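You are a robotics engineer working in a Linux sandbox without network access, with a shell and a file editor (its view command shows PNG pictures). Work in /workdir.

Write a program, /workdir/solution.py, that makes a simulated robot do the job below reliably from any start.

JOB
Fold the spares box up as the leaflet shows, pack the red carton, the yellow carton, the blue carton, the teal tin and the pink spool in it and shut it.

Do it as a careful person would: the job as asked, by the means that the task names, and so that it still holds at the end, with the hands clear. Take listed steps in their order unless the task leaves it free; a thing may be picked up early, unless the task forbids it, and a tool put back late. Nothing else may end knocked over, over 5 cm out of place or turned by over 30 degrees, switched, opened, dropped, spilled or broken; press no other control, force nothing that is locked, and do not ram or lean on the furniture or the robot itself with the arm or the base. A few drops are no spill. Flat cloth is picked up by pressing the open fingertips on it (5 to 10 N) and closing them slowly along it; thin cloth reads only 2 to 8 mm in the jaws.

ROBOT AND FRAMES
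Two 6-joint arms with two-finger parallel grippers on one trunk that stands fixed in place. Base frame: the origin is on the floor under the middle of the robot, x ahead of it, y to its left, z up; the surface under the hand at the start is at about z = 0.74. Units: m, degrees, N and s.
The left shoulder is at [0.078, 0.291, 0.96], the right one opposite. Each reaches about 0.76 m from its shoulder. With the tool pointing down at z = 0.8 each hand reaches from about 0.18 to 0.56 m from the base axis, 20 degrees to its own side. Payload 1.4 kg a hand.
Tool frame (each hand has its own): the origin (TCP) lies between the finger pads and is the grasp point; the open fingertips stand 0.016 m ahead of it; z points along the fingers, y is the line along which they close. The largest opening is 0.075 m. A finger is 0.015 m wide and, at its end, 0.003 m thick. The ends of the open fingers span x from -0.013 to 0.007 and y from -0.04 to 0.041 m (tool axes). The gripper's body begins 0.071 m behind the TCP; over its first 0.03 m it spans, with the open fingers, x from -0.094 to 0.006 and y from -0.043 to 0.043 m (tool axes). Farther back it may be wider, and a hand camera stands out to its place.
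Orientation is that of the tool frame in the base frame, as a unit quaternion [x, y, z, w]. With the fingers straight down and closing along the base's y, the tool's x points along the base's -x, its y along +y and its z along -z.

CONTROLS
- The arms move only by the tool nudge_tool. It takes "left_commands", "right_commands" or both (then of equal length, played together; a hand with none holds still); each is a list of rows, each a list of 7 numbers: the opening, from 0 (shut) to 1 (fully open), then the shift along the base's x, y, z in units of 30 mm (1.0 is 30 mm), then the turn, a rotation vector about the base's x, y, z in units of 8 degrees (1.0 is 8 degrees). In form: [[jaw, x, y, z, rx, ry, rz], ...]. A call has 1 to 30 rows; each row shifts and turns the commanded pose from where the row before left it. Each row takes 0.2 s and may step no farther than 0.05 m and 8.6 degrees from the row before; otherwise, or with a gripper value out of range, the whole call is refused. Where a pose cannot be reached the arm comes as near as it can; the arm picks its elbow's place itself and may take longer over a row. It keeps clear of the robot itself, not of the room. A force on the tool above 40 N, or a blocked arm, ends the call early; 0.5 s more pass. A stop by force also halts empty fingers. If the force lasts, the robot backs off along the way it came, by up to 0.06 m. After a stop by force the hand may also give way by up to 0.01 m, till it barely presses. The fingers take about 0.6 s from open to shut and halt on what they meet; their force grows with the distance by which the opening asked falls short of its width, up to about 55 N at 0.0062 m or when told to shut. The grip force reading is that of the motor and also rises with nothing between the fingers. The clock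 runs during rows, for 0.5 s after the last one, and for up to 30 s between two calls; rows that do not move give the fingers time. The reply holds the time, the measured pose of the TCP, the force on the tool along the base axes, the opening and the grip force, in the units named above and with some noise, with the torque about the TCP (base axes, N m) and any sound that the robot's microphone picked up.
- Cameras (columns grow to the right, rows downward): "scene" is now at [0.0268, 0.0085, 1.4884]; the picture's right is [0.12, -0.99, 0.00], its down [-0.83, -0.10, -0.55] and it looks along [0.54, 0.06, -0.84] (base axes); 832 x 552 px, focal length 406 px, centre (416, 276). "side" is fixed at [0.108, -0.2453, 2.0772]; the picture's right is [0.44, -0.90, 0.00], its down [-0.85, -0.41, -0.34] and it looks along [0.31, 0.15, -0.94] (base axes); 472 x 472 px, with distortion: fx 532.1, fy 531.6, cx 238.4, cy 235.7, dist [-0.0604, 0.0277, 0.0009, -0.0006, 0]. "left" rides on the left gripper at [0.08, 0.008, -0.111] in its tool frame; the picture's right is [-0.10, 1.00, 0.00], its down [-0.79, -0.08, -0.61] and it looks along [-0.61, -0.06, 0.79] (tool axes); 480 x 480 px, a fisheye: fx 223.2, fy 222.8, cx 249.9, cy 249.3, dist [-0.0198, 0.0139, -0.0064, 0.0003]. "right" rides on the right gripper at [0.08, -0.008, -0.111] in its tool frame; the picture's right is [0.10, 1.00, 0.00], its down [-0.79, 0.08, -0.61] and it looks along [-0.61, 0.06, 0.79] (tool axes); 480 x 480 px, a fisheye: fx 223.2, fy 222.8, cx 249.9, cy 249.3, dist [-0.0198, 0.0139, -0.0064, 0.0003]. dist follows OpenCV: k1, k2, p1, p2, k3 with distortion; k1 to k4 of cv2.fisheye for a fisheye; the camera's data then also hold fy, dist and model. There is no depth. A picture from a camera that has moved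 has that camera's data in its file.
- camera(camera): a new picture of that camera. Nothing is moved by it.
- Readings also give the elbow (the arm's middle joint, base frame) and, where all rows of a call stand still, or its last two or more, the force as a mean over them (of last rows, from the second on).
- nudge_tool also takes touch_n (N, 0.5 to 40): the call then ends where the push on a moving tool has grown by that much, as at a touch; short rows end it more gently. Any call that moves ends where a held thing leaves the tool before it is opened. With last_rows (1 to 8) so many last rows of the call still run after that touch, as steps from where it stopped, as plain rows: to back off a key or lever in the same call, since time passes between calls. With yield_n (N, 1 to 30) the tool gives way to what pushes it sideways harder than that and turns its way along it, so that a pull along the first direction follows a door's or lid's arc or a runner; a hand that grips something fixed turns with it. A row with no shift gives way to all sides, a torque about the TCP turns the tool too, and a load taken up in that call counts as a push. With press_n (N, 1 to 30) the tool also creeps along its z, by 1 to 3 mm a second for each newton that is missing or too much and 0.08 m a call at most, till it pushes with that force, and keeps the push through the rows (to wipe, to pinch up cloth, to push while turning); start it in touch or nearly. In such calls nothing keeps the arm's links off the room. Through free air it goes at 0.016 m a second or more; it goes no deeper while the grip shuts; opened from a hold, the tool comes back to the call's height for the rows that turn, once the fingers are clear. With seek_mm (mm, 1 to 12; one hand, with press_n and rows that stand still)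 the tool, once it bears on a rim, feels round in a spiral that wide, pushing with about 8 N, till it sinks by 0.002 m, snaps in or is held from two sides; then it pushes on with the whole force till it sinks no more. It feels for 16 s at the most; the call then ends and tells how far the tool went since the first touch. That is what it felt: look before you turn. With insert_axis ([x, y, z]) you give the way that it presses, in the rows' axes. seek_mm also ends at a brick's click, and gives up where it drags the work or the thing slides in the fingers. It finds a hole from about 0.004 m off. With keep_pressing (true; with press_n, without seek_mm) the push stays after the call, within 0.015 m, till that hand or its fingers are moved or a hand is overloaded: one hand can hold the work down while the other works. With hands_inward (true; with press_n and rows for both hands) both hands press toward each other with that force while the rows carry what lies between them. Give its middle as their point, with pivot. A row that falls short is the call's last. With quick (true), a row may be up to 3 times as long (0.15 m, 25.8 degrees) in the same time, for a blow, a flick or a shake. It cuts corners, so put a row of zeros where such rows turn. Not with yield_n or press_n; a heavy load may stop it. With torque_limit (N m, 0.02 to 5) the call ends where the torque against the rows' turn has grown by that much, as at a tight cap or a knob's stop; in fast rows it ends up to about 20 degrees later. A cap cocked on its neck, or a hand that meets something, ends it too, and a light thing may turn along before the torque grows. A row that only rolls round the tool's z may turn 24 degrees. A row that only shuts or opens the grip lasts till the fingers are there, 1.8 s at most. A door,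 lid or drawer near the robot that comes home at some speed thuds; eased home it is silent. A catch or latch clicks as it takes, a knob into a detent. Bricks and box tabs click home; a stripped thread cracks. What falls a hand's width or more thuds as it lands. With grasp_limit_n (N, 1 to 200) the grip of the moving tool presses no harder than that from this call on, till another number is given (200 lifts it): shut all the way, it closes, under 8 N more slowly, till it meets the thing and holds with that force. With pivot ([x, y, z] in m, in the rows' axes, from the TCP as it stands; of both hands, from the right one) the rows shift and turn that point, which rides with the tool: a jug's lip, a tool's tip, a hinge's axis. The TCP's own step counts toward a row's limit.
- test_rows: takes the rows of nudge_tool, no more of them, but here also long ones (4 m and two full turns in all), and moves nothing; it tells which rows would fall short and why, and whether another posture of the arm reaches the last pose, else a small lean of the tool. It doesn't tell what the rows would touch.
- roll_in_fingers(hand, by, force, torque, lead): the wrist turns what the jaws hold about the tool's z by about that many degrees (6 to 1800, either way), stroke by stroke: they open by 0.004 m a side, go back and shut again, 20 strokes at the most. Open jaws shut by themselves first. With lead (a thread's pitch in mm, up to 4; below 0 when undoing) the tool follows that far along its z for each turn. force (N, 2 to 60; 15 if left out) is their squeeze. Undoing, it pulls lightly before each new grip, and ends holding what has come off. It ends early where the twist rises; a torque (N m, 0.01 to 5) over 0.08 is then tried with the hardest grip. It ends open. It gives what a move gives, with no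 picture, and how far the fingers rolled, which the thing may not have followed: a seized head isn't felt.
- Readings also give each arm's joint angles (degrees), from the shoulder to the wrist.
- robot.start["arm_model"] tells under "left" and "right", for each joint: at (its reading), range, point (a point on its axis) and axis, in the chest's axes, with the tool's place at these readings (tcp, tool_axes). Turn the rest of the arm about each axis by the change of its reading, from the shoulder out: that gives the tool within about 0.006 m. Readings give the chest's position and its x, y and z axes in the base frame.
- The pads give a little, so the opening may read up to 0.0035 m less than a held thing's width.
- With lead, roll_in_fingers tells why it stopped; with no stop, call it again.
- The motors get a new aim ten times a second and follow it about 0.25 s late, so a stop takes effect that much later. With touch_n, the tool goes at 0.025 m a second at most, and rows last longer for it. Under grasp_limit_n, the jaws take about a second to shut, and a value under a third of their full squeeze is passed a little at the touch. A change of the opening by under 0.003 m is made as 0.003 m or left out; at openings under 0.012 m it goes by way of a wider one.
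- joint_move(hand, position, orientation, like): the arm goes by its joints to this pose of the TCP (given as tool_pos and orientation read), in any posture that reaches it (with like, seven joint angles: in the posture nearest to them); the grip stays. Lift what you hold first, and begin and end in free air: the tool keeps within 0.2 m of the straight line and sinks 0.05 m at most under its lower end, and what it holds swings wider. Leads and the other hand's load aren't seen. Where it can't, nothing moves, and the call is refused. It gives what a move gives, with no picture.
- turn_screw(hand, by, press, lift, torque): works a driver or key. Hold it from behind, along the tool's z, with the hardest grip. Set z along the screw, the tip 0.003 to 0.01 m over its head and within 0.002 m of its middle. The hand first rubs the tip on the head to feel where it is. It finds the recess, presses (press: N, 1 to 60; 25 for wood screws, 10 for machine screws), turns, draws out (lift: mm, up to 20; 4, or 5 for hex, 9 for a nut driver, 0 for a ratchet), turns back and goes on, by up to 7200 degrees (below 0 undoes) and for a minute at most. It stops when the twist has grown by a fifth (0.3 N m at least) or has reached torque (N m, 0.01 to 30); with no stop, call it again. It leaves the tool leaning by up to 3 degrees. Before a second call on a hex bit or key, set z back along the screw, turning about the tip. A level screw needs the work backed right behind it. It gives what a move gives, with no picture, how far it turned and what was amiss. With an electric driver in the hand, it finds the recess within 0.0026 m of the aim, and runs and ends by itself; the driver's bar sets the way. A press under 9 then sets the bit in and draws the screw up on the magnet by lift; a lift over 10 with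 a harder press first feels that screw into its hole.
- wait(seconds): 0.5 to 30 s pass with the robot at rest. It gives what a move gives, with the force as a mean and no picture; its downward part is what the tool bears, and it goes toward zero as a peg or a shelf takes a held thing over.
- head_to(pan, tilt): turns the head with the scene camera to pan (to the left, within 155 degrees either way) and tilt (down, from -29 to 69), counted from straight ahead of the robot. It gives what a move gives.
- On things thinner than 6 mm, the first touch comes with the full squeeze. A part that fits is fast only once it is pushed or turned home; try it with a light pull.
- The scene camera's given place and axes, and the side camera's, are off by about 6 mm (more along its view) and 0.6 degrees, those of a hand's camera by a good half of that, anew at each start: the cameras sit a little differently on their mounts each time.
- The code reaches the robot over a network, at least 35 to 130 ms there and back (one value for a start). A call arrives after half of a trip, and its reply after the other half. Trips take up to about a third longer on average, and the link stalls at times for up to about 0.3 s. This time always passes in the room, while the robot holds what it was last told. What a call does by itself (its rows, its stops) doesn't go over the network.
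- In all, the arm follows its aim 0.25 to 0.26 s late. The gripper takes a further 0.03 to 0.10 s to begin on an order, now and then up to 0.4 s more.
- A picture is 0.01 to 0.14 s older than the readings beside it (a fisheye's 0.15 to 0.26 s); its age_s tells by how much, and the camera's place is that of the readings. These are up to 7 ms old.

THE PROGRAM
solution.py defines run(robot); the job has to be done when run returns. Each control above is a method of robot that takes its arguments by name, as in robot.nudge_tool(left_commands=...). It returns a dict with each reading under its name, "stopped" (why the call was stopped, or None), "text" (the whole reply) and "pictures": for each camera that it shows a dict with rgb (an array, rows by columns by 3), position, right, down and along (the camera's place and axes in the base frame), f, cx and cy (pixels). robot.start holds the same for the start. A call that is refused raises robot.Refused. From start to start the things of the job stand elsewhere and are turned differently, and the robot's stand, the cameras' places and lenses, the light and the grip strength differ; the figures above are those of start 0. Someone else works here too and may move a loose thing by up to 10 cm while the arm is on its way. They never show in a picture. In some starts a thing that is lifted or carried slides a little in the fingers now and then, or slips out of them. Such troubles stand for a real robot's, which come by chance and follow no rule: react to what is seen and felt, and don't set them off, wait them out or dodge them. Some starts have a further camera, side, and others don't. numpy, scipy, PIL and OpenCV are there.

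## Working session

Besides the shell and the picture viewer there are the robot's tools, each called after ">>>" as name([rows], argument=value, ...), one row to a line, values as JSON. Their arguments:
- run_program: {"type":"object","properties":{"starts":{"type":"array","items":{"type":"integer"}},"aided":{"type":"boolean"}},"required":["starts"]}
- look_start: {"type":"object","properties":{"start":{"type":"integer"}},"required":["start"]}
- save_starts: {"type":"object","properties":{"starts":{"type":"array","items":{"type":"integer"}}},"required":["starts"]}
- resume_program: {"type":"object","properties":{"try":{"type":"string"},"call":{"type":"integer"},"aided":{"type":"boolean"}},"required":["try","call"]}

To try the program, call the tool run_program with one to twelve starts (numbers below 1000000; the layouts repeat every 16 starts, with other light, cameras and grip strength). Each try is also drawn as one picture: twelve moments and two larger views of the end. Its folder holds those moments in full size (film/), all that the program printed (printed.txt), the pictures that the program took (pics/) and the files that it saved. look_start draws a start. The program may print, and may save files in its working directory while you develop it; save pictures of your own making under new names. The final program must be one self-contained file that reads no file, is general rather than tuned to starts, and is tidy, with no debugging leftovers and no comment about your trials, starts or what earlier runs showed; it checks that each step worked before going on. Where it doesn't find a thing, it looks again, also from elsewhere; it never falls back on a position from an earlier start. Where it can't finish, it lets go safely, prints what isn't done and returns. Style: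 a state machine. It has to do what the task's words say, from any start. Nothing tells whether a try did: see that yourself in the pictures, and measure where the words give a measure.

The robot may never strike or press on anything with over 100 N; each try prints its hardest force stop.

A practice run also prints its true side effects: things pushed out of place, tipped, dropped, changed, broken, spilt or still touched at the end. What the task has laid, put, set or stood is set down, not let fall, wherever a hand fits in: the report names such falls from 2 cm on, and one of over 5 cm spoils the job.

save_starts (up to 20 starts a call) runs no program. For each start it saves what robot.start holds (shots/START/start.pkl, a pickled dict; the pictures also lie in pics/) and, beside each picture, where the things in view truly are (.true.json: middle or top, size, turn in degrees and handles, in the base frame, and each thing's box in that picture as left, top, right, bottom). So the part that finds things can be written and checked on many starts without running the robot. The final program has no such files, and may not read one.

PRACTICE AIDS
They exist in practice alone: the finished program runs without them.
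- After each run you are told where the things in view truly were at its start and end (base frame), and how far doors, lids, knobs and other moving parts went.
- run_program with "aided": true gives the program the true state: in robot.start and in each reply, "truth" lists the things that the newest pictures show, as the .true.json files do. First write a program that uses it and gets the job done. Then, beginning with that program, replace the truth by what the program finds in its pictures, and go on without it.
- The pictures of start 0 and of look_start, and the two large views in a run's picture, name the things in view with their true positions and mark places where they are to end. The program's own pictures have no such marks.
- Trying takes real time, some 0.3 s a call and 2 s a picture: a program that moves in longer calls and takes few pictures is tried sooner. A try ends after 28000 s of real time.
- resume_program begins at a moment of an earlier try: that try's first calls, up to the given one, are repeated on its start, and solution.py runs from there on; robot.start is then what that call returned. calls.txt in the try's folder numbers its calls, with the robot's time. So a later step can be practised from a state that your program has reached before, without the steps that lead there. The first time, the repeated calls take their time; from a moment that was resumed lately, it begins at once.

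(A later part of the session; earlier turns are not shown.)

```bash
cd /workdir && cat src/j_tray.py
```

```text
# ---------------------------------------------------------------- folding the tray

WALL, FRONT_STRIP = 49.0, 102.5
SIDE_STANDS = {"near side": (10, 50, 35), "far side": (-20, -50, 5)}  # where along a side the right hand lifts; where the left holds
EARS = {"far back ear": (0, 120), "near back ear": (0, 120), "far front ear": (-50, 170), "near front ear": (50, 170)}
ROLLED = {"front": 90, "top": 89, "inner": 91}


def set_after(peak):
    """The angle to which a crease springs back from a peak."""
    return 0.62 * (min(peak, 161) - 15.5)


def pincher(panel, inset, sign, lean, along, tilt, width, press=22, pull=0, squeeze=0):
    """One fingertip presses the card inside a panel's crease; the other is a width away, toward the panel's edge."""
    axes = turn(panel.axis * tilt) @ upright(wrap(bearing(-sign * panel.outward) - 90), lean * panel.axis)
    place = panel.hinge + along * panel.axis - (inset + 2.7) * panel.outward + Z * (1.5 + 6 * abs(sin(lean)))
    return Goal(place, axes, width - squeeze, jaw(sign, width + 5.4), -Z * press - panel.outward * pull)


class Lifter:
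    """A sloping finger under a panel's edge; called with an angle, it gives the goal that holds the panel there."""

    def __init__(self, name, rest, sign, along, slope, lean):
        panel = PANELS[name]
        self.out, self.rest, self.sign, self.slope = panel.outward, rest, sign, slope
        self.crease = panel.hinge + np.abs(panel.axis) * along
        self.axes = turn(-panel.axis * slope) @ upright(wrap(bearing(sign * self.out) - 90), lean * panel.axis)

    def ray(self, angle):
        return self.out * cos(angle) + Z * sin(angle)

    def underside(self, angle, radius):
        return self.crease + radius * self.ray(angle) - CARD / 2 * self.ray(angle + 90)

    @property
    def start(self):
        return self(self.rest).slack(9 * self.out)


class SideLifter(Lifter):
    LEVER = 0.72 * WALL

    def __call__(self, angle):
        place, edge = self.underside(angle, self.LEVER), self.underside(angle, WALL)
        if angle < 90 - self.slope:
            height = min(self.LEVER, WALL * sin(angle) - min(WALL * sin(self.rest) - 1, 10))
            place = edge - self.ray(90 - self.slope) * (edge[2] - height) / cos(self.slope)
        wedge = -self.out * np.interp(angle, (30, 55), (9, 6)) + Z * np.interp(angle - self.rest, (0, 10, 38), (0, 4, 1))
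        push = self.ray(angle + 90) * np.interp(angle, (135, 145, 165), (6.5, 14, 25))
        strain = np.interp(angle - self.rest, (0, 35), (np.interp(self.rest, (20, 40), (1, 0.2)), 1))
        return Goal(place, self.axes, 45, jaw(self.sign, 45), strain * (wedge + (push - wedge) * np.interp(angle, (55, 90), (0, 1))))


class FrontLifter(Lifter):
    def __call__(self, angle):
        overlap = np.interp(angle, (50, 80), (min(10, FRONT_STRIP * sin(self.rest)), 14))
        place = self.underside(angle, FRONT_STRIP) - overlap * self.ray(max(angle, 90 - self.slope))
        wedge = -self.out * np.interp(angle, (15, 45, 80), (6, 3, 0))
        push = self.ray(angle + 90) * np.interp(angle - self.rest, (0, 15), (0, 2.4))
        return Goal(place, self.axes, 30, jaw(self.sign, 30), wedge + push)


def ear_grip(name, side, ear, flip, pitch, opening=0):
    """A grip from above on the faces of an ear, at some angles of the ear and its side."""
    panel = PANELS[name]
    out = PANELS[panel.parent].outward
    grip = face_grip(panel.hinge, turn(Z * pitch) @ -out, flip, opening)
    lever, depth = (45, 17) if grip.axes[:, 0] @ panel.outward > 0 else (34, 24)
    return grip.but(out * (149.5 - depth) + panel.outward * lever).moved(panel_frames({panel.parent: side, name: ear})[name])


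def rolling_goals(angles, sign, along, slope, lean):
    """A finger pushes the front wall upright, tips the inner wall over and goes down inside, the other one outside."""
    axes, begun = turn(-X * slope) @ upright(90 - 90 * sign, -lean * X), angles["top"] + angles["inner"]

    def pushing(front, curl):
        top = min(90, angles["top"] + 0.6 * (curl - begun))
        inner = panel_frames({"front": front, "top": top, "inner": curl - top})["inner"]
        place = apply(inner, (along, 175.5, 0)) if front + curl >= 90 else apply(inner, (along, 194, 0)) - 18.5 * Z
        width = 44 if curl < 90 or front < 85 else min(44, 95 - place[1])
        force = inner[:3, 2] * np.interp(curl - begun, (0, 10, 25), (0, 4, 10))
        force[1] = -3 if curl > 90 else min(force[1], -3 * (curl > begun))
        return Goal(place, axes, width, jaw(-sign, width + np.interp(curl, (80, 100), (5.4, 0))), force)
    over = [pushing(angles["front"], begun)] + [pushing(front, begun + 10) for front in np.linspace(angles["front"], 88, 7)[3:]]
    over += [pushing(90, max(curl, begun + 10)) for curl in (40, 55, 70, 85, 100)]
    down = [Goal((along, 93 - width + 42 * sin(inward), height), turn(X * (slope + inward)) @ axes, width, jaw(-sign, width), (0, -3, -press))
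            for height, width, press, inward in ((30, 40, 6, 0), (14, 43, 5, 3), (6, 46, 3, 7), (6, 26, 2, 7), (6, 14, 2, 7))]
    return over, down


class Tray(Hands):
    """The leaflet's folds up to the locked front wall."""

    def pinch(self, name, length, inset, tilt):
        """Bends a flat panel up a little by a grip between its edge and the card behind its crease.

        Returns how far the hand had tilted when it last had the edge.
        """
        panel, arm, rest = PANELS[name], self.arms["right"], max(0, self.angles[name])
        span = inset + length * cos(rest) + 1.5 * sin(rest)
        level = -atan(CARD, span) - 0.7 if rest < 12 else 0

        def make(*values):
            goals = [pincher(panel, inset, *values, level, OPEN), pincher(panel, inset, *values, tilt, 35)]
            return {"right": goals, "on table": [goals[0].place + span * panel.outward]}
        values = self.arrange(make, [(0, 9), (0, 10)], SIGNS, [name])

        def at(*state, **more):
            return pincher(panel, inset, *values, *state, **more)
        start = at(level, span + 12).slack(-5 * panel.outward)
        ready = start.but(Z * (9 + length * sin(rest)))
        self.travel("right", start)
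        self.go("right", ready, speed=70, rest=2)
        self.confirm("right")
        shift = self.settle("right", ready) * (1, 1, 0) - 1.5 * Z
        self.go("right", start.but(shift), at(level, span).slack(shift), at(level, span), speed=30)
        self.go("right", at(level, span, pull=2, squeeze=8), rest=6, grasp_limit_n=12)
        held = 0
        for angle in [*range(4, tilt - 3, 7), tilt]:
            self.go("right", at(angle, arm.width - 1, pull=3, squeeze=7), grasp_limit_n=13 + angle / 70)
            if arm.grip < 2.5:
                break
            held = angle
        self.go("right", at(0.6 * angle, OPEN, press=16), speed=50, rest=1, grasp_limit_n=FULL_GRIP)
        self.go("right", at(0.4 * angle, OPEN).slack(), at(0, OPEN).slack(Z * 70), speed=70, rest=1)
        return held

    def heave(self, hand, lifter, holder, peak):
        """Pushes a panel over to a peak angle and lets it spring back, while the other hand holds the card down."""
        start = lifter.start
        self.hold_down(other(hand), holder)
        self.travel(hand, start)
        self.go(hand, start.but(Z * 15), speed=60, rest=2)
        self.confirm(hand)
        self.go(hand, start.but(Z * 15), start.but(Z * 6))
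        level = Z * (self.feel_table(hand, start.but(-Z * start.place[2])) if start.place[2] < 5 else 0)

        def at(angle, effort=1.0):
            goal = lifter(angle)
            return goal.but(level * np.interp(angle, (60, 120), (1, 0.5)), force=effort * goal.force)
        angles = np.arange(peak, lifter.rest + 4, -12)[::-1]
        self.go(hand, start.but(level), at(lifter.rest, 0), at(lifter.rest), rest=1)
        self.go(hand, *map(at, np.linspace(lifter.rest, max(lifter.rest + 4, 28), 4)), speed=35)
        shift = self.trace(hand, map(at, angles[(angles > 32) & (angles < 138)]))
        self.go(hand, *(at(angle).but(shift) for angle in np.linspace(min(peak, 138), peak, 4)), speed=35, rest=2)
        self.go(hand, *map(at, np.linspace(peak, set_after(peak) - 15, 6), (0.8, 0.6, 0.4, 0.2, 0, 0)), speed=60)

    def start_side(self, name):
        self.expect({name: 9})
        held = self.pinch(name, WALL, 8, 25)
        self.review("right")
        return held > 15 or self.angles[name] > 5

    def sweep_side(self, name):
        rest, (along, hold_u, hold_v), peak = max(self.angles[name], 5), SIDE_STANDS[name], 166

        def both(hand, sign, aside, slope, lean, u, v, yaw, holder_lean):
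            mirror = 1 if hand == "right" else -1
            lifter = SideLifter(name, rest, sign, mirror * along + aside, slope, lean)
            return hand, lifter, presser(hold_u + u, mirror * hold_v + aside + v, mirror * yaw, holder_lean, 4 * lifter.out - 22 * Z)

        def make(*values):
            hand, lifter, holder = both(*values)
            return {hand: [lifter.start, lifter(rest), lifter(90), lifter(peak), lifter(80).slack(Z * 45)], other(hand): [holder],
                    "on table": [lifter.start.place]}
        hand, lifter, holder = both(*self.arrange(
            make, [(0, 25), (12, 6), (0, 15), (0, 25), (0, 25), (-50, 40), (15, 20)], product(HANDS, (1, -1)), [name]))
        self.expect({name: 91, **dict.fromkeys(family([name]) - {name}, -41)},
                    *({name: angle, **dict.fromkeys(family([name]) - {name}, 0)} for angle in (30, 50, 70)))
        self.heave(hand, lifter, holder, peak)
        self.review(hand)

    def fold_ear(self, name):
        side, rest, (u, v) = PANELS[name].parent, self.angles[name], EARS[name]

        def grips(flip, pitch, angles, opening=0):
            return [ear_grip(name, np.interp(angle - rest, (0, 40), (self.angles[side], 89)), angle, flip, pitch, opening)
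                    for angle in angles]

        def make(flip, whole, part, pitch, *hold):
            goals = grips(flip, pitch, np.linspace(rest, 163 if whole else part, 5), 20)
            return {"right": goals + [goal.but(Z * 36) for goal in goals[:3:2]], "left": [presser(*hold, -16 * Z)],
                    "toll": 0 if whole else 2.5}
        flip, whole, part, pitch, *hold = self.arrange(
            make, [(70, 10), (0, 12), (u, 25), (v, 12), (-45, 40), (15, 20)], product((1, -1), {True, rest > 12}), [side])
        peak = 163 if whole else part
        self.hold_down("left", presser(*hold, -16 * Z))
        start, end = grips(flip, pitch, (rest, set_after(peak - 5)), 36)
        self.fly("right", start.back(38))
        self.confirm("right")
        self.expect({name: set_after(peak - 8), side: self.angles[side]})
        self.go("right", start.back(38), start, speed=70)
        self.close_on_card("right", start)
        self.go("right", *grips(flip, pitch, np.linspace(rest, peak, 12)), speed=90, rest=2)
        self.go("right", *grips(flip, pitch, np.linspace(peak, set_after(peak - 5), 6)), speed=90)
        self.leave_card("right")
        self.review("right")

    def front_slope(self):
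        """The angle at which the end of the front wall's strip stands from its foot."""
        _, out, up = apply(panel_frames(self.angles)["inner"], (0, 194, 1.5)) - PANELS["front"].hinge
        return atan(up, out)

    def start_front(self):
        self.expect({"inner": 12})
        held = self.pinch("inner", 46.5, 5, 40)
        self.review("right")
        return held > 20 or self.angles["inner"] > 7

    def lift_front(self):
        rest, peak = max(self.front_slope(), 4), 98

        def both(sign, along, slope, lean, *hold):
            return FrontLifter("front", rest, sign, along, slope, lean), presser(*hold, 4 * Y - 22 * Z)

        def make(*values):
            lifter, holder = both(*values)
            return {"left": [lifter.start, lifter(rest), lifter(50), lifter(peak)], "right": [holder]}
        values = self.arrange(make, [(0, 12), (18, 6), (0, 8), (0, 25), (-30, 25), (45, 40), (20, 20)], SIGNS, ["front"])
        self.expect({"front": set_after(peak - 15), "inner": self.angles["inner"]})
        self.heave("left", *both(*values), peak)
        self.go("left", self.here("left").but(Y * 15), speed=60)
        self.review("left")

    def roll_over(self):
        def both(sign, along, slope, lean, *hold):
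            return *rolling_goals(self.angles, sign, along, slope, lean), presser(*hold, 4 * Y - 22 * Z)

        def make(*values):
            over, down, holder = both(*values)
            return {"left": [over[0].but((0, 12, 45)), *over[::3], *down[::2]], "right": [holder]}
        over, down, holder = both(*self.arrange(
            make, [(0, 12), (0, 4), (0, 15), (0, 25), (-50, 25), (45, 40), (20, 20)], SIGNS, ["front"]))
        self.hold_down("right", holder)
        self.travel("left", over[0].slack(Y * 12))
        self.confirm("left")
        self.expect({"front": 90, "top": 78, "inner": 100}, ROLLED, *(
            {"front": 48, "top": top, "inner": inner} for top, inner in ((20, 30), (45, 50), (10, 55), (50, 20))))
        self.go("left", over[0].slack(Y * 12), *over[:5], speed=50)
        self.go("left", *over[5:], speed=30)
        self.go("left", *down[:3], speed=35, rest=1)
        self.go("left", *down[3:], speed=25, rest=1)
        self.go("left", down[4].but(opening=0, force=-2 * Z), rest=5)
        self.leave_wall("left")
        self.review("left")

    def seat_tabs(self):
        """Squeezes the foot of the inner wall home, so that its tabs stand over their slots."""
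        def grip(yaw, lean, slope, v, z, opening, press=0):
            return Goal((0, v, z), turn(X * slope) @ upright(yaw, -lean * X), opening, force=-Z * press)

        def make(hand, *posture):
            return {hand: [grip(*posture, 0, 78, 12, 60), grip(*posture, 7, 91, 8, 0, 25)]}
        hand, *posture = self.arrange(make, [(8, 8)], product(HANDS, (0, 180)), ["front", "near front ear", "far front ear"])
        self.travel(hand, grip(*posture, 0, 78, 60, 60))
        self.confirm(hand)
        self.expect(ROLLED)
        self.go(hand, grip(*posture, 0, 78, 60, 60), grip(*posture, 3, 78, 12, 60), speed=50, rest=1)
        self.go(hand, grip(*posture, 7, 90, 12, 12), grip(*posture, 7, 91, 12, 0, 8), speed=30, rest=5)
        self.go(hand, grip(*posture, 7, 91, 12, 0, 24), speed=30, rest=2)
        for squeeze in (20, 13, 8):
            self.go(hand, grip(*posture, 7, 91, 8, 0, 24), rest=4, grasp_limit_n=squeeze)
        self.go(hand, grip(*posture, 3, 91, 8, 30), rest=2, grasp_limit_n=FULL_GRIP)
        self.review(hand)

    def press_tabs(self):
        def tip(yaw, lean):
            return Goal((0, 87, 53), upright(yaw, -lean * X))
        hand, *posture = self.arrange(lambda hand, *posture: {hand: [tip(*posture).but(force=-20 * Z)]},
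                                      [(8, 8)], product(HANDS, (90, -90)), ["front"])
        self.travel(hand, tip(*posture).but(opening=30))
        self.confirm(hand)
        goal = tip(*posture).but(self.settle(hand, tip(*posture).but(Z * 12)))
        for press in (10, 20):
            if self.rig.clicks < 2:
                self.go(hand, goal.but(force=-Z * (press - 10)), goal.but(force=-Z * press), rest=2)
        self.expect(ROLLED, {"top": 75, "inner": 103})
        self.go(hand, goal, goal.but(Z * 30, opening=60), speed=70)
        self.review(hand)
```

```bash
cd /workdir && cat src/f_rig.py src/i_moves.py src/m_machine.py
```

```text
# ---------------------------------------------------------------- the robot

HANDS = ("left", "right")
FULL_GRIP = 200


class Trouble(Exception):
    """A step went wrong."""


def other(hand):
    return HANDS[hand == "left"]


def stance(yaw=0.0, pitch=0.0, roll=0.0):
    """Tool axes: straight down with the camera behind, turned by roll, tips swung ahead by pitch, all turned by yaw."""
    return turn(Z * yaw) @ turn(-Y * pitch) @ turn(Z * roll) @ np.diag([-1.0, 1.0, -1.0])


def upright(yaw, lean):
    """Tool axes: straight down and turned by yaw, then the body leant toward u and v by so many degrees."""
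    return turn(np.cross(Z, (*lean[:2], 0))) @ stance(yaw)


def jaw(sign, width):
    """The end of one finger's inner face in the tool frame."""
    return TIP + Y * sign * width / 2


class Rig:
    """Moves the hands to true poses and takes pictures."""

    def __init__(self, robot):
        self.robot = robot
        self.arms = {hand: Arm(hand, robot.start) for hand in HANDS}
        self.head = 1000 * np.asarray(robot.start["pictures"]["scene"]["position"])
        self.clicks = 0
        self.carrying = False

    def call(self, control, **arguments):
        try:
            reply = getattr(self.robot, control)(**arguments)
        except self.robot.Refused as refusal:
            raise Trouble(f"refused: {refusal}") from None
        if "left_tool_pos" in reply:
            for arm in self.arms.values():
                arm.read(reply)
        self.clicks += sum(line.count("click") for line in reply.get("text", "").splitlines() if line.startswith("heard"))
        return reply

    def picture(self, camera):
        picture = Picture(self.call("camera", camera=camera)["pictures"][camera])
        if camera in HANDS:
            arm = self.arms[camera]
            arm.joints = arm.solve(picture.pose @ inverse(arm.nominal_mount))
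        return picture

    def face(self, place):
        """Turns the head toward a place."""
        sight = np.asarray(place) - self.head
        tilt = atan(-sight[2], np.hypot(*sight[:2]))
        self.call("head_to", pan=float(bearing(sight)), tilt=float(min(tilt, 68)))

    def move(self, paths, speed=120.0, rest=0, free=False, **options):
        """Takes each hand through its goals, at a speed in mm/s: in straight lines or, in free air, by its joints."""
        arms = {hand: self.arms[hand] for hand in paths}
        tracks = {hand: [(arm.aim - arm.lead, arm.goal)] for hand, arm in arms.items()}
        for ends in zip(*paths.values()):
            legs, count = {}, 1
            for (hand, arm), end in zip(arms.items(), ends):
                (aim, start), end_aim = tracks[hand][-1], arm.posture(end)
                if room(end_aim) < -3:
                    raise Trouble(f"the {hand} hand can't reach its place")
                way = max(np.linalg.norm(apply(arm.chain(end_aim)[0] - arm.chain(aim)[0], TIP)),
                          abs(end.opening - start.opening) / 2, (np.abs(end_aim - aim) * (6, 6, 6, 3.5, 3.5, 3.5)).max(),
                          4.5 * np.linalg.norm(rotvec(end.axes @ start.axes.T)))
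                legs[hand], count = (aim, start, end_aim, end), max(count, int(np.ceil(way / (0.2 * speed))))
            for hand, (aim, start, end_aim, end) in legs.items():
                for share in np.arange(1, count + 1) / count:
                    goal = start.toward(end, share)
                    tracks[hand].append((aim + (end_aim - aim) * share if free else arms[hand].posture(goal), goal))
        self.play({hand: self.ahead(arms[hand], track + track[-1:] * rest) for hand, track in tracks.items()}, options)
        for arm in arms.values() if free else ():
            arm.aim = arm.aim + 0.3 * np.clip(arm.joints + arm.lead - arm.aim, -2, 2)

    @staticmethod
    def ahead(arm, track):
        """A track with each joint's aim ahead by as much as friction holds it back."""
        result = [(arm.aim, arm.goal)]
        for (before, _), (joints, goal) in zip(track, track[1:]):
            arm.lead = np.clip(arm.lead + joints - before, -LAG, LAG)
            result.append((np.clip(joints + arm.lead, *LIMITS), goal))
        return result

    def rows(self, hand, track):
        poses = self.arms[hand].chain(np.array([joints for joints, _ in track]))[0]
        return np.array([[np.clip(goal.opening / OPEN, 0, 1), *(b[:3, 3] - a[:3, 3]) / 30, *rotvec(b @ inverse(a)) / 8]
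                         for a, b, (_, goal) in zip(poses, poses[1:], track[1:])])

    def play(self, tracks, options):
        """Sends tracks of joint aims as rows. A card's edge may leave the fingers on the way; any other stop is trouble."""
        while len(next(iter(tracks.values()))) > 1:
            rows = {hand: self.rows(hand, track[:31]) for hand, track in tracks.items()}
            steps = np.vstack(list(rows.values()))
            if np.linalg.norm(steps[:, 1:4], axis=1).max() > 1.6 or np.linalg.norm(steps[:, 4:], axis=1).max() > 1.06:
                tracks = {hand: track[:1] + [step for a, b in zip(track, track[1:]) for step in (((a[0] + b[0]) / 2, b[1]), b)]
                          for hand, track in tracks.items()}
                continue
            reply = self.call("nudge_tool", **{f"{hand}_commands": rows[hand].tolist() for hand in rows}, **options)
            stop, done = reply["stopped"], len(steps) // len(rows)
            done = min(done, int(re.search(r"row (\d+)|$", stop or "")[1] or done))
            for hand, arm in self.arms.items():
                if hand in tracks:
                    arm.aim, arm.goal = tracks[hand][done]
                    if stop or f"{hand} hand out of reach" in reply["text"]:
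                        arm.aim_here(arm.goal.opening)
                elif stop:
                    self.call("nudge_tool", **{f"{hand}_commands": self.rows(
                        hand, [(joints, arm.goal) for joints in np.linspace(arm.joints, arm.aim, 7)]).tolist()})
            if "out of reach" in reply["text"]:
                raise Trouble("a hand fell short of its way")
            if stop and (self.carrying or "left the tool" not in stop):
                raise Trouble(stop)
            tracks = {hand: [(self.arms[hand].aim, None)] + track[done + (not stop):] for hand, track in tracks.items()}


# ---------------------------------------------------------------- moves that many steps share

SIGNS = ((1,), (-1,))
WORK_SPOT = vec(410, -160)  # where both hands reach the box best


def face_grip(point, heading, flip, opening=0):
    """A grip on a flat panel's two faces, with the fingers pointing along heading."""
    return Goal(point, np.array([np.cross(flip * Z, heading), flip * Z, heading]).T, opening)


def presser(u, v, yaw, lean, force):
    """Open fingers that press the card on the table."""
    return Goal((u, v, CARD), upright(yaw, -lean * vec(cos(yaw), sin(yaw))), 60, force=force)


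class Hands(Planner):
    """Moves of the hands, with goals in the box frame."""

    def __init__(self, robot):
        super().__init__(robot)
        self.guesses = [{}]

    def here(self, hand):
        return self.arms[hand].goal.moved(inverse(self.box))

    def off(self, hand, goal):
        """How far a hand is read to be from a goal."""
        return apply(inverse(self.box), self.arms[hand].at(goal.anchor)) - goal.place

    def go(self, hand, *goals, speed=40, rest=0, **options):
        self.rig.move({hand: [goal.moved(self.box) for goal in goals]}, speed, rest, **options)

    def fly(self, hand, goal):
        self.rig.move({hand: self.route(hand, goal.moved(self.box))}, 160, rest=1, free=True, grasp_limit_n=FULL_GRIP)

    def rise(self, hand):
        start = self.here(hand).slack()
        clear = self.above(hand, start)
        if clear.place[2] > start.place[2]:
            self.go(hand, start, clear, speed=90)

    def travel(self, hand, goal):
        """Takes a hand to just over a goal, and returns that place."""
        self.rise(hand)
        self.fly(hand, self.above(hand, goal))
        return self.here(hand)

    def withdraw(self, hand):
        """Takes a hand's push away, opens it and draws it back along its fingers."""
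        arm = self.arms[hand]
        eased = Goal(arm.at(), arm.tool[:3, :3], arm.goal.opening).moved(inverse(self.box))
        opened = eased.but(opening=min(arm.width + 14, OPEN))
        way = [goal for goal in map(opened.back, (12, 24, 36)) if room(arm.posture(goal.moved(self.box))) > 2]
        self.go(hand, eased, opened, rest=2)
        if way and self.leeway(hand, arm.joints[None], arm.width)[0] < 0:
            self.go(hand, *way)

    def is_parked(self, hand):
        return np.linalg.norm(self.arms[hand].at() - PARKED[hand].place) < 50

    def park(self, *hands):
        for hand in hands:
            if not self.is_parked(hand):
                self.rise(hand)
                self.fly(hand, PARKED[hand].moved(inverse(self.box)))

    def confirm(self, hand, *names):
        """A last look from near by before a hand closes in."""
        before, held = self.box, not self.is_parked(other(hand))
        self.look([self.view(hand)], [{name: self.angles[name] for name in names}], 2.5 if held else 5, held)
        if self.moved_by(before) > 20:
            raise Trouble("the box has been moved")

    def moved_by(self, before):
        return np.linalg.norm(apply(self.box - before, RIMS[0]), axis=1).max()

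    def expect(self, outcome, *mishaps):
        """Notes how some creases may stand after the next move: as meant, anywhere short of that, or as after a mishap."""
        count = 2 + int(max(abs(angle - self.angles[name]) for name, angle in outcome.items()) / 22)
        self.guesses = [{name: angle + share * (self.angles[name] - angle) for name, angle in outcome.items()}
                        for share in np.linspace(0, 1, count)] + [{**outcome, **mishap} for mishap in mishaps]

    def review(self, *hands, slack=5):
        """Takes both hands away and sees what a move has done; a hand that is named has a look on its way."""
        views = []
        for hand in hands:
            self.rise(hand)
            self.park(other(hand))
            views.append(self.view(hand))
        self.park(*HANDS)
        self.look(views, self.guesses, slack)
        self.guesses = [{}]

    def settle(self, hand, goal):
        """Brings a hand in free air right to a goal; returns the shift that this took."""
        shift = np.zeros(3)
        for _ in range(3):
            self.go(hand, goal.but(shift), speed=70, rest=1)
            miss = self.off(hand, goal)
            if np.linalg.norm(miss) < 1.5:
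                break
            shift -= 0.8 * miss
        return shift

    def trace(self, hand, goals):
        """Leads a hand through goals, each time making up for what it missed the last one by; returns that shift."""
        shift = np.zeros(3)
        for goal in goals:
            self.go(hand, goal.but(shift), speed=35)
            shift = np.clip(shift - 0.6 * self.off(hand, goal), -20, 20)
        return shift

    def feel_table(self, hand, goal):
        """Lowers a hand on to a goal on the table; returns how high it then reads."""
        for depth in (3, 7, 11):
            self.go(hand, goal.slack(-Z * depth), speed=30, rest=1)
            if self.off(hand, goal)[2] + depth > 2.8:
                break
        return self.off(hand, goal)[2]

    def hold_down(self, hand, goal):
        self.travel(hand, goal)
        self.confirm(hand)
        self.go(hand, goal.slack(Z * 8), speed=80)
        self.go(hand, goal.slack(-Z * 1.5), goal, speed=30)

    def wall_grip(self, wall, flip, along, lean):
        panel = PANELS[wall]
        point = panel.hinge + 20 * panel.outward + along * np.abs(panel.axis) + Z * 3.5 * (wall == "front")
        grip = face_grip(point, -panel.outward, flip, 40)
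        return grip.but(axes=grip.axes @ turn(-Y * lean)).moved(panel_frames({wall: 90})[wall])

    def take_wall(self, hand, grip):
        over = self.travel(hand, grip)
        self.confirm(hand)
        self.go(hand, over, grip, speed=60)
        self.close_on_card(hand, grip)

    def close_on_card(self, hand, grip):
        self.go(hand, grip.but(opening=0), rest=4, grasp_limit_n=40)
        if self.arms[hand].width > 12:
            self.go(hand, grip.but(opening=0), rest=4)
        if self.arms[hand].width > 12:
            raise Trouble(f"the {hand} hand hasn't closed on the card")

    def leave_card(self, hand):
        opened = self.here(hand).slack(opening=24)
        self.go(hand, opened, rest=2, grasp_limit_n=FULL_GRIP)
        self.go(hand, opened.back(36), speed=50, rest=1)

    def leave_wall(self, hand):
        self.go(hand, self.here(hand).slack(opening=36), rest=2, grasp_limit_n=FULL_GRIP)
        self.rise(hand)

    def walls(self):
        """The walls by which the box can be held."""
        return [wall for wall in ("near side", "far side", "front") if self.angles[wall] > 78]

    def carry(self, target):
        """Slides and turns the box by one of its walls."""
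        hand, *values = self.choose(
            lambda hand, *values: {hand: [self.wall_grip(*values)]}, [(0, 32), (8, 15)],
            product(HANDS, self.walls(), (1, -1)), also_at=[target]).values
        self.take_wall(hand, self.wall_grip(*values))
        grip = self.here(hand).but(force=-Z)
        try:
            self.rig.move({hand: [grip.moved(box) for box in slide(self.box, target, 4)]}, 60, rest=1)
        finally:
            moved = self.arms[hand].tool @ inverse(grip.tool)
            self.box = pose(turn(Z * bearing(moved[:3, 0])), (*moved[:2, 3], TABLE_Z))
        self.leave_wall(hand)
        return hand

    def drag(self, target):
        """Slides the flat blank under pressing fingers."""
        shift = apply(inverse(self.box), target[:3, 3])
        press = presser(*self.choose(lambda *values: {"right": [presser(*values, -14 * Z)]},
                                     [(0, 25), (-30, 25), (0, 60), (0, 15)], also_at=[target]).values, -14 * Z)
        self.hold_down("right", press)
        self.go("right", press.but(1.15 * shift, force=press.force + 5.6 * unit(shift)), speed=60, rest=2)
        self.box = target
        return "right"

    def arrange(self, make, values, options=((),), moving=()):
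        """Plans a step, and first moves the box if the hands can then do it better. Returns the plan's values."""
        options = list(options)
        plan = self.choose(make, values, options, moving)
        for gain in (3, 6, 12):
            if plan.cost < gain:
                break
            (x, y), yaw = (self.box[:2, 3] + WORK_SPOT) / 2, bearing(self.box[:3, 0])
            better = self.choose(make, values, options, moving, [(x, 80), (y, 80), (yaw / 2, 30) if self.walls() else (yaw, 0.01)])
            if better.cost > 0.85 * plan.cost - gain:
                break
            self.review(self.carry(better.box) if self.walls() else self.drag(better.box), slack=14)
            if self.packed:
                self.find_spares()
            plan = self.choose(make, values, options, moving, hint=better)
        if plan.fault > 10:
            raise Trouble("the hands find no room for the next step")
        return plan.values

    def viewpoints(self, hand, count, seed):
        """Well spread poses from which a hand's camera sees the flat blank."""
        arm, random, found = self.arms[hand], np.random.default_rng(seed), []
        for _ in range(1500):
            v = random.uniform(-40, 190) if hand == "left" else random.uniform(-300, 110)
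            place = apply(self.box, (random.uniform(-90, 80), v, random.uniform(55, 110)))
            yaw = bearing(place - arm.base) + random.uniform(-50, 50)
            goal = Goal(place, stance(yaw, random.uniform(0, 42), random.uniform(-75, 75)), OPEN)
            joints = arm.posture(goal)
            if self.leeway(hand, joints[None], OPEN)[0] > 20:
                found.append((joints, goal.moved(inverse(self.box))))
            if len(found) == 60:
                break
        chosen = found[:1]
        while len(chosen) < min(count, len(found)):
            chosen.append(max(found, key=lambda a: min(np.linalg.norm((a[0] - b[0]) * [2, 1, 1, 1, 2, 0.7]) for b in chosen)))
        return [goal for _, goal in sorted(chosen, key=lambda a: a[0][5])]

    def calibrate(self, hand, seed):
        """Finds an arm's errors from its camera's views of the flat blank; tells whether the views agree."""
        arm, views, pictures = self.arms[hand], [], []
        for goal in self.viewpoints(hand, 12, seed):
            if self.leeway(hand, arm.posture(goal.moved(self.box))[None], OPEN)[0] < 0:
                continue
            self.rig.move({hand: self.route(hand, goal.moved(self.box))}, 160, rest=2, free=True)
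            pictures.append(self.rig.picture(hand))
            camera, tip = inverse(self.box) @ arm.camera, apply(inverse(self.box), arm.at())
            fit = Fit(pictures[-1:], lambda x: ([about(tip, x[:3], x[3:]) @ camera], {}), [3, 3, 3, 12, 12, 8],
                      passes=((55, 1.0), (25, 0.4), (6, 0), (4, 0)))
            if fit.share > 0.7 and fit.matched > 40:
                views.append((arm.joints, self.box @ fit.cameras[0]))
                if len(views) == 2:
                    arm.calibrate(views, find_fingers(pictures, arm.nominal_mount))
        misfit = arm.calibrate(views, find_fingers(pictures, arm.nominal_mount)) if views else np.inf
        self.park(hand)
        return len(views) >= 8 and misfit < 2.5


# ---------------------------------------------------------------- the state machine

class State(Enum):
    """The states, the job's own in their order, each with its purpose and how many turns it may take."""
    SURVEY = "finding the flat box", 4
    CALIBRATE = "calibrating the arms", 7
    SIDES = "raising the sides", 12
    EARS = "folding the ears in", 18
    FRONT_WALL = "raising the front wall", 8
    ROLL_OVER = "rolling the inner wall over", 6
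    TABS = "locking the tabs", 7
    LID = "raising the lid", 5
    WINGS = "folding the wings", 12
    FLAP = "folding the flap", 8
    PACK = "packing the spares", 24
    SHUT = "shutting the lid", 7
    RECOVER = "getting the hands clear", 40
    DONE = "done", 0
    GIVEN_UP = "given up", 0

    def __init__(self, purpose, turns):
        self.purpose, self.turns = purpose, turns


class Job(Packer):
    """Each state checks whether its part is done and then hands on; else it makes one attempt and comes round again."""

    def __init__(self, robot):
        super().__init__(robot)
        self.stage, self.calibrated, self.attempts = State.SURVEY, set(), Counter()

    def run(self):
        handlers = {
            State.SURVEY: self.survey, State.CALIBRATE: self.calibrate_arms, State.SIDES: self.sides, State.EARS: self.ears,
            State.FRONT_WALL: self.front_wall, State.ROLL_OVER: self.inner_wall, State.TABS: self.tabs, State.LID: self.lid,
            State.WINGS: self.wings, State.FLAP: self.flap, State.PACK: self.pack, State.SHUT: self.shut, State.RECOVER: self.recover}
        state, turns = self.stage, Counter()
        while state in handlers:
            turns[state] += 1
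            if state is not State.RECOVER:
                self.stage = state
            try:
                state = handlers[state]() if turns[state] <= state.turns else State.GIVEN_UP
            except Trouble as trouble:
                print(f"Trouble while {state.purpose}: {trouble}")
                state = State.RECOVER
        if state is State.DONE:
            print("The box is folded, packed and shut.")
        else:
            self.give_up()

    def survey(self):
        self.rig.move({hand: [goal] for hand, goal in PARKED.items()}, 150, free=True)
        self.find_flat_box()
        self.find_spares()
        return State.CALIBRATE

    def calibrate_arms(self):
        hand = next((hand for hand in HANDS if hand not in self.calibrated), None)
        if hand is None:
            return State.SIDES
        self.attempts[hand] += 1
        before, agreed = self.box, self.calibrate(hand, self.attempts[hand])
        self.look()
        if agreed and self.moved_by(before) < 5:
            self.calibrated.add(hand)
        else:
            self.arms[hand].errors *= 0
        return State.CALIBRATE

    def sides(self):
        order = ("near side", "far side") if self.box[0, 3] > 405 else ("far side", "near side")
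        name = next((name for name in order if self.angles[name] < 85), None)
        if name is None:
            return State.EARS
        if self.angles[name] > 15 or self.start_side(name):
            self.sweep_side(name)
        return State.SIDES

    def ears(self):
        name = next((name for name in EARS if self.angles[name] < 81), None)
        if name is None:
            return State.FRONT_WALL
        self.fold_ear(name)
        return State.EARS

    def front_wall(self):
        if self.angles["front"] > 28:
            return State.ROLL_OVER
        if self.front_slope() > 10 or self.start_front():
            self.lift_front()
        return State.FRONT_WALL

    def inner_wall(self):
        if self.is_rolled():
            return State.TABS
        self.roll_over()
        return State.ROLL_OVER

    def is_rolled(self):
        return self.angles["front"] > 78 and self.angles["top"] + self.angles["inner"] > 150

    def tabs(self):
        if not self.is_rolled():
            return State.ROLL_OVER
        if self.rig.clicks >= 2:
            self.angles.update(ROLLED)
            return State.LID
        self.seat_tabs()
        if self.rig.clicks < 2:
            self.press_tabs()
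        return State.TABS

    def lid(self):
        if self.elevation() > 30:
            return State.WINGS
        self.raise_lid()
        return State.LID

    def wings(self):
        name = next((name for name in WINGS if self.angles[name] < 89 - 4 * self.attempts[name]), None)
        if name is None:
            return State.FLAP
        self.fold_wing(name)
        self.attempts[name] = min(self.attempts[name] + 1, 3)
        return State.WINGS

    def flap(self):
        if self.angles["flap"] > 65:
            return State.PACK
        self.fold_flap(141 + 5 * min(self.attempts["flap"], 3))
        self.attempts["flap"] += self.angles["flap"] > 50
        return State.FLAP

    def pack(self):
        self.find_spares()
        for name in SPARES:
            if name not in self.spares:
                self.search_spare(name)
            if name in self.packed and not self.is_inside(name):
                self.packed.remove(name)
            if name not in self.packed:
                self.pack_spare(name)
                return State.PACK
        return State.SHUT

    def shut(self):
        if self.angles["back"] > 83 and self.elevation() > 173:
            return State.DONE
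        self.shut_lid()
        return State.SHUT

    def recover(self):
        if self.box is not None:
            self.let_go()
            self.review(slack=12)
        return self.stage

    def let_go(self):
        if self.rig.carrying:
            self.put_back()
        for hand in HANDS[::-1]:
            if not self.is_parked(hand):
                self.withdraw(hand)
                self.park(hand)

    def give_up(self):
        try:
            self.recover()
        except Trouble as trouble:
            print(f"Trouble while {State.RECOVER.purpose}: {trouble}")
        states = list(State)
        print("Not done:", ", ".join(state.purpose for state in states[states.index(self.stage):states.index(State.RECOVER)]))


def run(robot):
    Job(robot).run()
```

```bash
cd /workdir && cat src/e_arm.py src/g_watch.py
```

```text
# ---------------------------------------------------------------- an arm

OPEN = 75.0
TIP = vec(0, 0, 15.5)
STIFFNESS = vec(80, 80, 80, 10, 10, 10) * 1000 * np.pi / 180  # N mm per degree
WRIST, CUFF, FOREARM_KINK = vec(-44.4, 0, -166.3), 74.0, 13.77
LIMITS = np.array([(-148, -88, 24, -88, -88, -118), (148, 118, 175, 88, 88, 118)], float)
LAG = vec(0.1, 0.27, 0.15, 0.13, 0.14, 0.13)  # by how much friction keeps each joint behind its aim
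NOD_STOP = 84.0
# balls that fill the hand, the fingers' ends last: centre in the tool frame, radius, and the jaw they ride on
HAND_BALLS = np.array(
    [(-40, 0, -168, 37, 0), (-44, 0, -133, 33, 0), (-65, 0, -92, 28, 0), (-20, 0, -92, 28, 0), (35, 0, -111, 12, 0), (84, 0, -115, 21, 0)]
    + [(x, s * y, z, radius, s * rides) for x, y, z, radius, rides in (
        (-6, 38, -64, 14, 0), (-44, 38, -64, 14, 0), (-82, 38, -64, 14, 0), (-8, 13, -56, 15, 1), (-45, 13, -54, 15, 1),
        (-80, 6, -56, 12, 1), (-4, 8, -33, 10, 1), (-38, 7, -33, 10, 1), (-1, 3, -11, 6, 1), (-22, 3, -11, 6, 1), (-1, 1, 10, 4, 1))
       for s in (-1, 1)], float)
RADII = np.r_[50, 32, 32, 34, 52, 40, HAND_BALLS[:, 3]]


def room(joints):
    """By how many degrees postures stay clear of the joints' limits."""
    return np.minimum(joints - LIMITS[0], LIMITS[1] - joints).min(-1)


class Goal:
    """Puts a point of the tool (anchor) at a place, with the tool's axes, its opening and the force it exerts."""

    def __init__(self, place, axes, opening=0.0, anchor=TIP, force=(0, 0, 0)):
        self.place, self.axes, self.opening = np.array(place, float), axes, float(opening)
        self.anchor, self.force = np.array(anchor, float), np.array(force, float)

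    @property
    def tool(self):
        return pose(self.axes, self.place - self.axes @ self.anchor)

    def but(self, shift=(0, 0, 0), **changes):
        return Goal(**{**vars(self), "place": self.place + shift, **changes})

    def slack(self, shift=(0, 0, 0), **changes):
        return self.but(shift, force=(0, 0, 0), **changes)

    def back(self, distance):
        return self.slack(-distance * self.axes[:, 2])

    def moved(self, frame):
        rotation = frame[:3, :3]
        return self.but(place=apply(frame, self.place), axes=rotation @ self.axes, force=rotation @ self.force)

    def toward(self, other, share):
        def mix(a, b):
            return a + (b - a) * share
        axes = turn(rotvec(other.axes @ self.axes.T) * share) @ self.axes
        return Goal(mix(self.place, other.place), axes, mix(self.opening, other.opening),
                    mix(self.anchor, other.anchor), mix(self.force, other.force))


class Arm:
    """One arm's kinematics, and the errors that lie between its readings and its true pose."""
    # joint offsets, turn and shift of the camera on its mount, turn and shift of the whole arm
    ERROR_SPREAD = vec(2, 2, 2, 3, 3, 3, 0.4, 0.4, 0.4, 3, 3, 4, 1, 1, 1, 15, 15, 12)
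    WORK_CENTRE = vec(420, -100, TABLE_Z)

    def __init__(self, name, start):
        model = start["arm_model"][name]
        foot, shoulder, _, elbow, cuff, _, _ = 1000 * (np.array(model["point"]) + start["chest position"])
        self.name = name
        self.base = vec(*foot[:2], shoulder[2])
        self.offset, self.upper, self.fore = np.linalg.norm(np.diff([self.base, shoulder, elbow, cuff], axis=0), axis=1)
        self.errors = np.zeros(18)
        self.read(start)
        self.nominal_mount = inverse(self.chain(self.joints)[0]) @ Picture(start["pictures"][name]).pose
        self.aim_here(self.width)

    def chain(self, joints):
        """The tool's pose and each joint's point and axis, for any number of postures."""
        swing, lift, bend, nod, tilt, roll = np.moveaxis(joints, -1, 0)
        plane = spin(Z, swing)
        upper, fore, cuff = (plane @ spin(Y, angle) for angle in (lift, lift + bend - FOREARM_KINK, lift + bend + nod))
        axes = cuff @ spin(X, tilt) @ spin(Z, roll)
        links = [0 * plane[..., 0], self.offset * plane[..., 0], self.upper * upper[..., 2], self.fore * fore[..., 2],
                 CUFF * cuff[..., 2], -WRIST[2] * axes[..., 2]]
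        points = self.base + np.cumsum(np.stack(links, -2), -2)
        hinges = np.stack([plane[..., 2], plane[..., 1], plane[..., 1], plane[..., 1], cuff[..., 0], axes[..., 2]], -2)
        return pose(axes, points[..., 4, :] - axes @ WRIST), points, hinges

    def solve(self, tool):
        """Joint angles for any number of tool poses; out of reach, the elbow passes its limit."""
        axes = tool[..., :3, :3]
        wrist = tool[..., :3, 3] + axes @ WRIST - self.base
        swing = bearing(wrist)
        m = spin(Z, -swing) @ axes
        slope = atan(m[..., 0, 2], m[..., 2, 2]) % 360
        out, up = np.hypot(wrist[..., 0], wrist[..., 1]) - self.offset - CUFF * sin(slope), wrist[..., 2] - CUFF * cos(slope)
        span = np.hypot(out, up)
        lift = atan(out, up) - acos((self.upper ** 2 + span ** 2 - self.fore ** 2) / (2 * self.upper * span))
        bend = acos((span ** 2 - self.upper ** 2 - self.fore ** 2) / (2 * self.upper * self.fore)) + FOREARM_KINK
        bend = bend - np.maximum(span - self.upper - self.fore, 0)
        return np.stack([swing, lift, bend, slope - lift - bend, acos(m[..., 1, 2]) - 90, atan(m[..., 1, 0], m[..., 1, 1])], -1)

    def read(self, reply):
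        def value(key):
            return np.array(reply[f"{self.name}_{key}"], float)
        self.joints = self.solve(pose(Rotation.from_quat(value("orientation")).as_matrix(), 1000 * value("tool_pos")))
        self.width, self.grip, self.force = 1000 * float(value("grip_width")), float(value("grip_force")), value("ft_force")

    def aim_here(self, opening):
        """Takes the measured pose as the commanded one."""
        self.aim, self.lead = self.joints.copy(), np.zeros(6)
        self.goal = Goal(self.at(), self.tool[:3, :3], min(opening, OPEN))

    def skew(self, errors):
        return about(self.WORK_CENTRE, errors[12:15], errors[15:])

    def true_tool(self, joints, errors):
        return self.skew(errors) @ self.chain(joints + errors[:6])[0]

    def mount(self, errors):
        return self.nominal_mount @ pose(turn(errors[6:9]), errors[9:12])

    @property
    def tool(self):
        return self.true_tool(self.joints, self.errors)

    @property
    def camera(self):
        return self.tool @ self.mount(self.errors)

    def at(self, anchor=TIP):
        return apply(self.tool, anchor)

    def joints_for(self, tool):
        return self.solve(inverse(self.skew(self.errors)) @ tool) - self.errors[:6]

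    def postures(self, goals):
        """The joints at some goals, and their aims: beyond by as much as the goals' forces make them give."""
        joints = self.joints_for(np.array([goal.tool for goal in goals]))
        tools, points, hinges = self.chain(joints)
        levers = apply(tools, [[goal.anchor] for goal in goals]) - points
        return joints, joints + (np.cross(hinges, levers) * [[goal.force] for goal in goals]).sum(-1) / STIFFNESS

    def posture(self, goal):
        return self.postures([goal])[1][0]

    def balls(self, joints, openings, errors):
        """Centres of the balls that stand for the arm's bulk, for a list of postures."""
        tools, points, hinges = self.chain(joints + errors[:6])
        elbow, cuff, wrist = points[:, 2], points[:, 3], points[:, 4]
        limb = [cuff + (elbow - cuff) * share for share in (1, 0.7, 0.45, 0.22, 0)] + [wrist - 65 * hinges[:, 4]]
        hand = HAND_BALLS[:, :3] + np.reshape(openings, (-1, 1, 1)) / 2 * HAND_BALLS[:, 4:] * Y
        return apply(self.skew(errors), np.concatenate([np.stack(limb, 1), apply(tools, hand)], 1))

    def calibrate(self, views, finger_marks):
        """Fits the errors to camera poses seen at some postures and to where the own fingers show."""
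        picture, points, pixels, across = finger_marks

        def misfit(errors):
            mount = self.mount(errors)
            parts = [errors / self.ERROR_SPREAD,
                     ((picture.pixels(apply(inverse(mount), points)) - pixels) * across).sum(1) / 0.6]
            for joints, camera in views:
                told, seen = self.true_tool(joints, errors), camera @ inverse(mount)
                below = vec(*seen[:2, 3], TABLE_Z)
                motion = told @ inverse(seen)
                parts += [(apply(motion, below) - below) / 0.7, rotvec(motion) / 0.3]
            return np.concatenate(parts)
        result = least_squares(misfit, self.errors, loss="soft_l1", f_scale=2.0, x_scale=self.ERROR_SPREAD)
        self.errors = result.x
        return np.sqrt(np.mean(result.fun[18:] ** 2))


def find_fingers(pictures, mount):
    """Points on the open fingers' outline, where a hand's pictures show them, and the outline's normals there."""
    picture = pictures[0]
    red = cv2.GaussianBlur(np.median([p.rgb[..., 0] for p in pictures], axis=0).astype(np.float32), (0, 0), 0.7)
    outline = [(5.7, np.interp(z, (-42.5, -12.6, 13.5), (57.5, 44.3, 40.2)), z) for z in (-36, -28, -20, -6, 0, 5, 10)]
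    points = np.array([vec(x, s * y, z) for s in (-1, 1) for x, y, z in outline + [(5.2, 39, 15.5)] * 4])
    outward = np.array([n for s in (-1, 1) for n in [s * Y] * len(outline) + [Z] * 4])

    def show(places):
        return picture.pixels(apply(inverse(mount), places))
    across = unit(show(points + outward) - show(points))
    shifts = np.mgrid[-9:9.1:0.75, -8:8.1:0.5, -9:9.1:0.75].reshape(3, -1).T
    shown = show(points + shifts[:, None])
    contrast = picture.sample(shown + 1.5 * across, red) - picture.sample(shown - 1.5 * across, red)
    pixels = shown[contrast.sum(1).argmax()]
    offsets = np.arange(-3, 3.1, 0.25)
    rise = np.maximum(np.gradient(picture.sample(pixels[:, None] + across[:, None] * offsets[:, None], red), axis=1), 1e-3) ** 3
    return picture, points, pixels + across * (rise @ offsets / rise.sum(1))[:, None], across


# ---------------------------------------------------------------- keeping track of the box

PARKED = {"left": Goal((290, 450, 930), stance(30, 15), OPEN), "right": Goal((230, -570, 950), stance(-55, 20), OPEN)}


def family(names):
    """Some panels with all that hang on them."""
    result = set(names)
    for name, panel in PANELS.items():
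        if panel.parent in result:
            result.add(name)
    return result


def slid(box, u, v, yaw):
    return box @ pose(turn(Z * yaw), (u, v, 0))


def slide(start, end, count):
    """Evenly spaced poses of the box on its way over the table, the last of them the end."""
    motion = inverse(start) @ end
    return np.array([slid(start, *motion[:2, 3] * share, bearing(motion[:3, 0]) * share) for share in np.arange(1, count + 1) / count])


class Watch:
    """What is known of the box and the spares, and the looks that keep it true."""

    def __init__(self, robot):
        self.rig = Rig(robot)
        self.arms = self.rig.arms
        self.box = self.table = None
        self.angles = dict.fromkeys(NAMES[1:], 0.0)
        self.spares = {}
        self.head_error = np.eye(4)

    def view(self, camera):
        picture = self.rig.picture(camera)
        return picture, self.arms[camera].camera if camera in HANDS else picture.pose @ self.head_error

    def find_flat_box(self):
        """Finds the flat blank, and from its known size the error in the scene camera's pose."""
        for x, y in ((430, -150), (350, -350), (450, 150), (600, -150)):
            self.rig.face((x, y, TABLE_Z))
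            picture = self.rig.picture("scene")
            box = find_blank(picture)
            fit = Fit([picture], lambda x: ([inverse(slid(box, *x[:3])) @ picture.pose @ pose(turn(x[3:6]), x[6:])], {}),
                      [8, 8, 1.5, 0.4, 0.4, 0.4, 3, 3, 6], passes=((30, 1.0), (12, 0.4), (5, 0), (4, 0)))
            if fit.share > 0.7 and fit.matched > 70:
                self.box, self.head_error = slid(box, *fit.x[:3]), pose(turn(fit.x[3:6]), fit.x[6:])
                self.table = Table(picture, picture.pose @ self.head_error, self.box)
                return
        raise Trouble("the flat box is nowhere to be seen")

    def find_spares(self):
        view = self.view("scene")
        sightings = {name: find_spare(name, *view, apply(self.box, (0, 130, 0)), 420) for name in SPARES}
        self.spares = {name: sighting for name, sighting in sightings.items() if sighting}

    def fit(self, views, box, angles, slack, loose, **more):
        """Fits the box's place (within about slack) and the loose angles (within about their values) to some views."""
        def model(x):
            drift = x[-9:] if slack else np.zeros(9)
            cameras = [about(apply(camera, 140 * Z), drift[3:6], drift[6:]) @ camera if picture.fisheye else camera
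                       for picture, camera in views]
            return ([inverse(slid(box, *drift[:3])) @ camera for camera in cameras],
                    {**angles, **{name: angles[name] + change for name, change in zip(loose, x)}})
        spread = list(loose.values()) + [slack, slack, slack / 3.5, 0.4, 0.4, 1, 1, 1, 1] * bool(slack)
        fit = Fit([picture for picture, _ in views], model, spread, **more)
        fit.box = slid(box, *fit.x[-9:-6]) if slack else box
        return fit

    def look(self, hand_views=(), guesses=({},), slack=5, held=False):
        """Measures the box's place and the creases named in the guesses, of which the first is the likeliest.

        A box that is held can't have gone far, and the arms may hide it.
        """
        views = [self.view("scene"), *hand_views]
        angles, doubted = {**self.angles, **guesses[0]}, dict.fromkeys(guesses[0], 5)
        loose = {**{name: 2 for name, angle in angles.items() if abs(angle) > 3}, **doubted}
        fit = self.fit(views, self.box, angles, slack, loose)
        if fit.share < 0.72 and not held:
            wide = max((self.fit(views[:1], slid(self.box, *offset), angles, 25, {})
                        for offset in product((0, -60, 60), (0, -60, 60), (0, -18, 18))), key=lambda each: each.merit)
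            wide = self.fit(views, wide.box, angles, 4, loose)
            fit = wide if wide.merit > fit.merit + 5 else fit
        if len(guesses) > 1:
            views = [(picture, fit.box @ camera) for (picture, _), camera in zip(views, fit.cameras)]
            rivals = [self.fit(views, fit.box, {**fit.angles, **guess}, 0, doubted, passes=((20, 1.0), (4, 0))) for guess in guesses]
            best = max(rivals, key=lambda each: each.merit + (each is rivals[0]))
            fit = self.fit(views, fit.box, best.angles, 2, loose, passes=((8, 0.4), (4, 0)))
        if fit.share > 0.6 and fit.matched > 25:
            self.box = fit.box
            self.angles.update({name: fit.angles[name] for name in doubted})
        elif not held:
            raise Trouble("the box doesn't look as it should")
```

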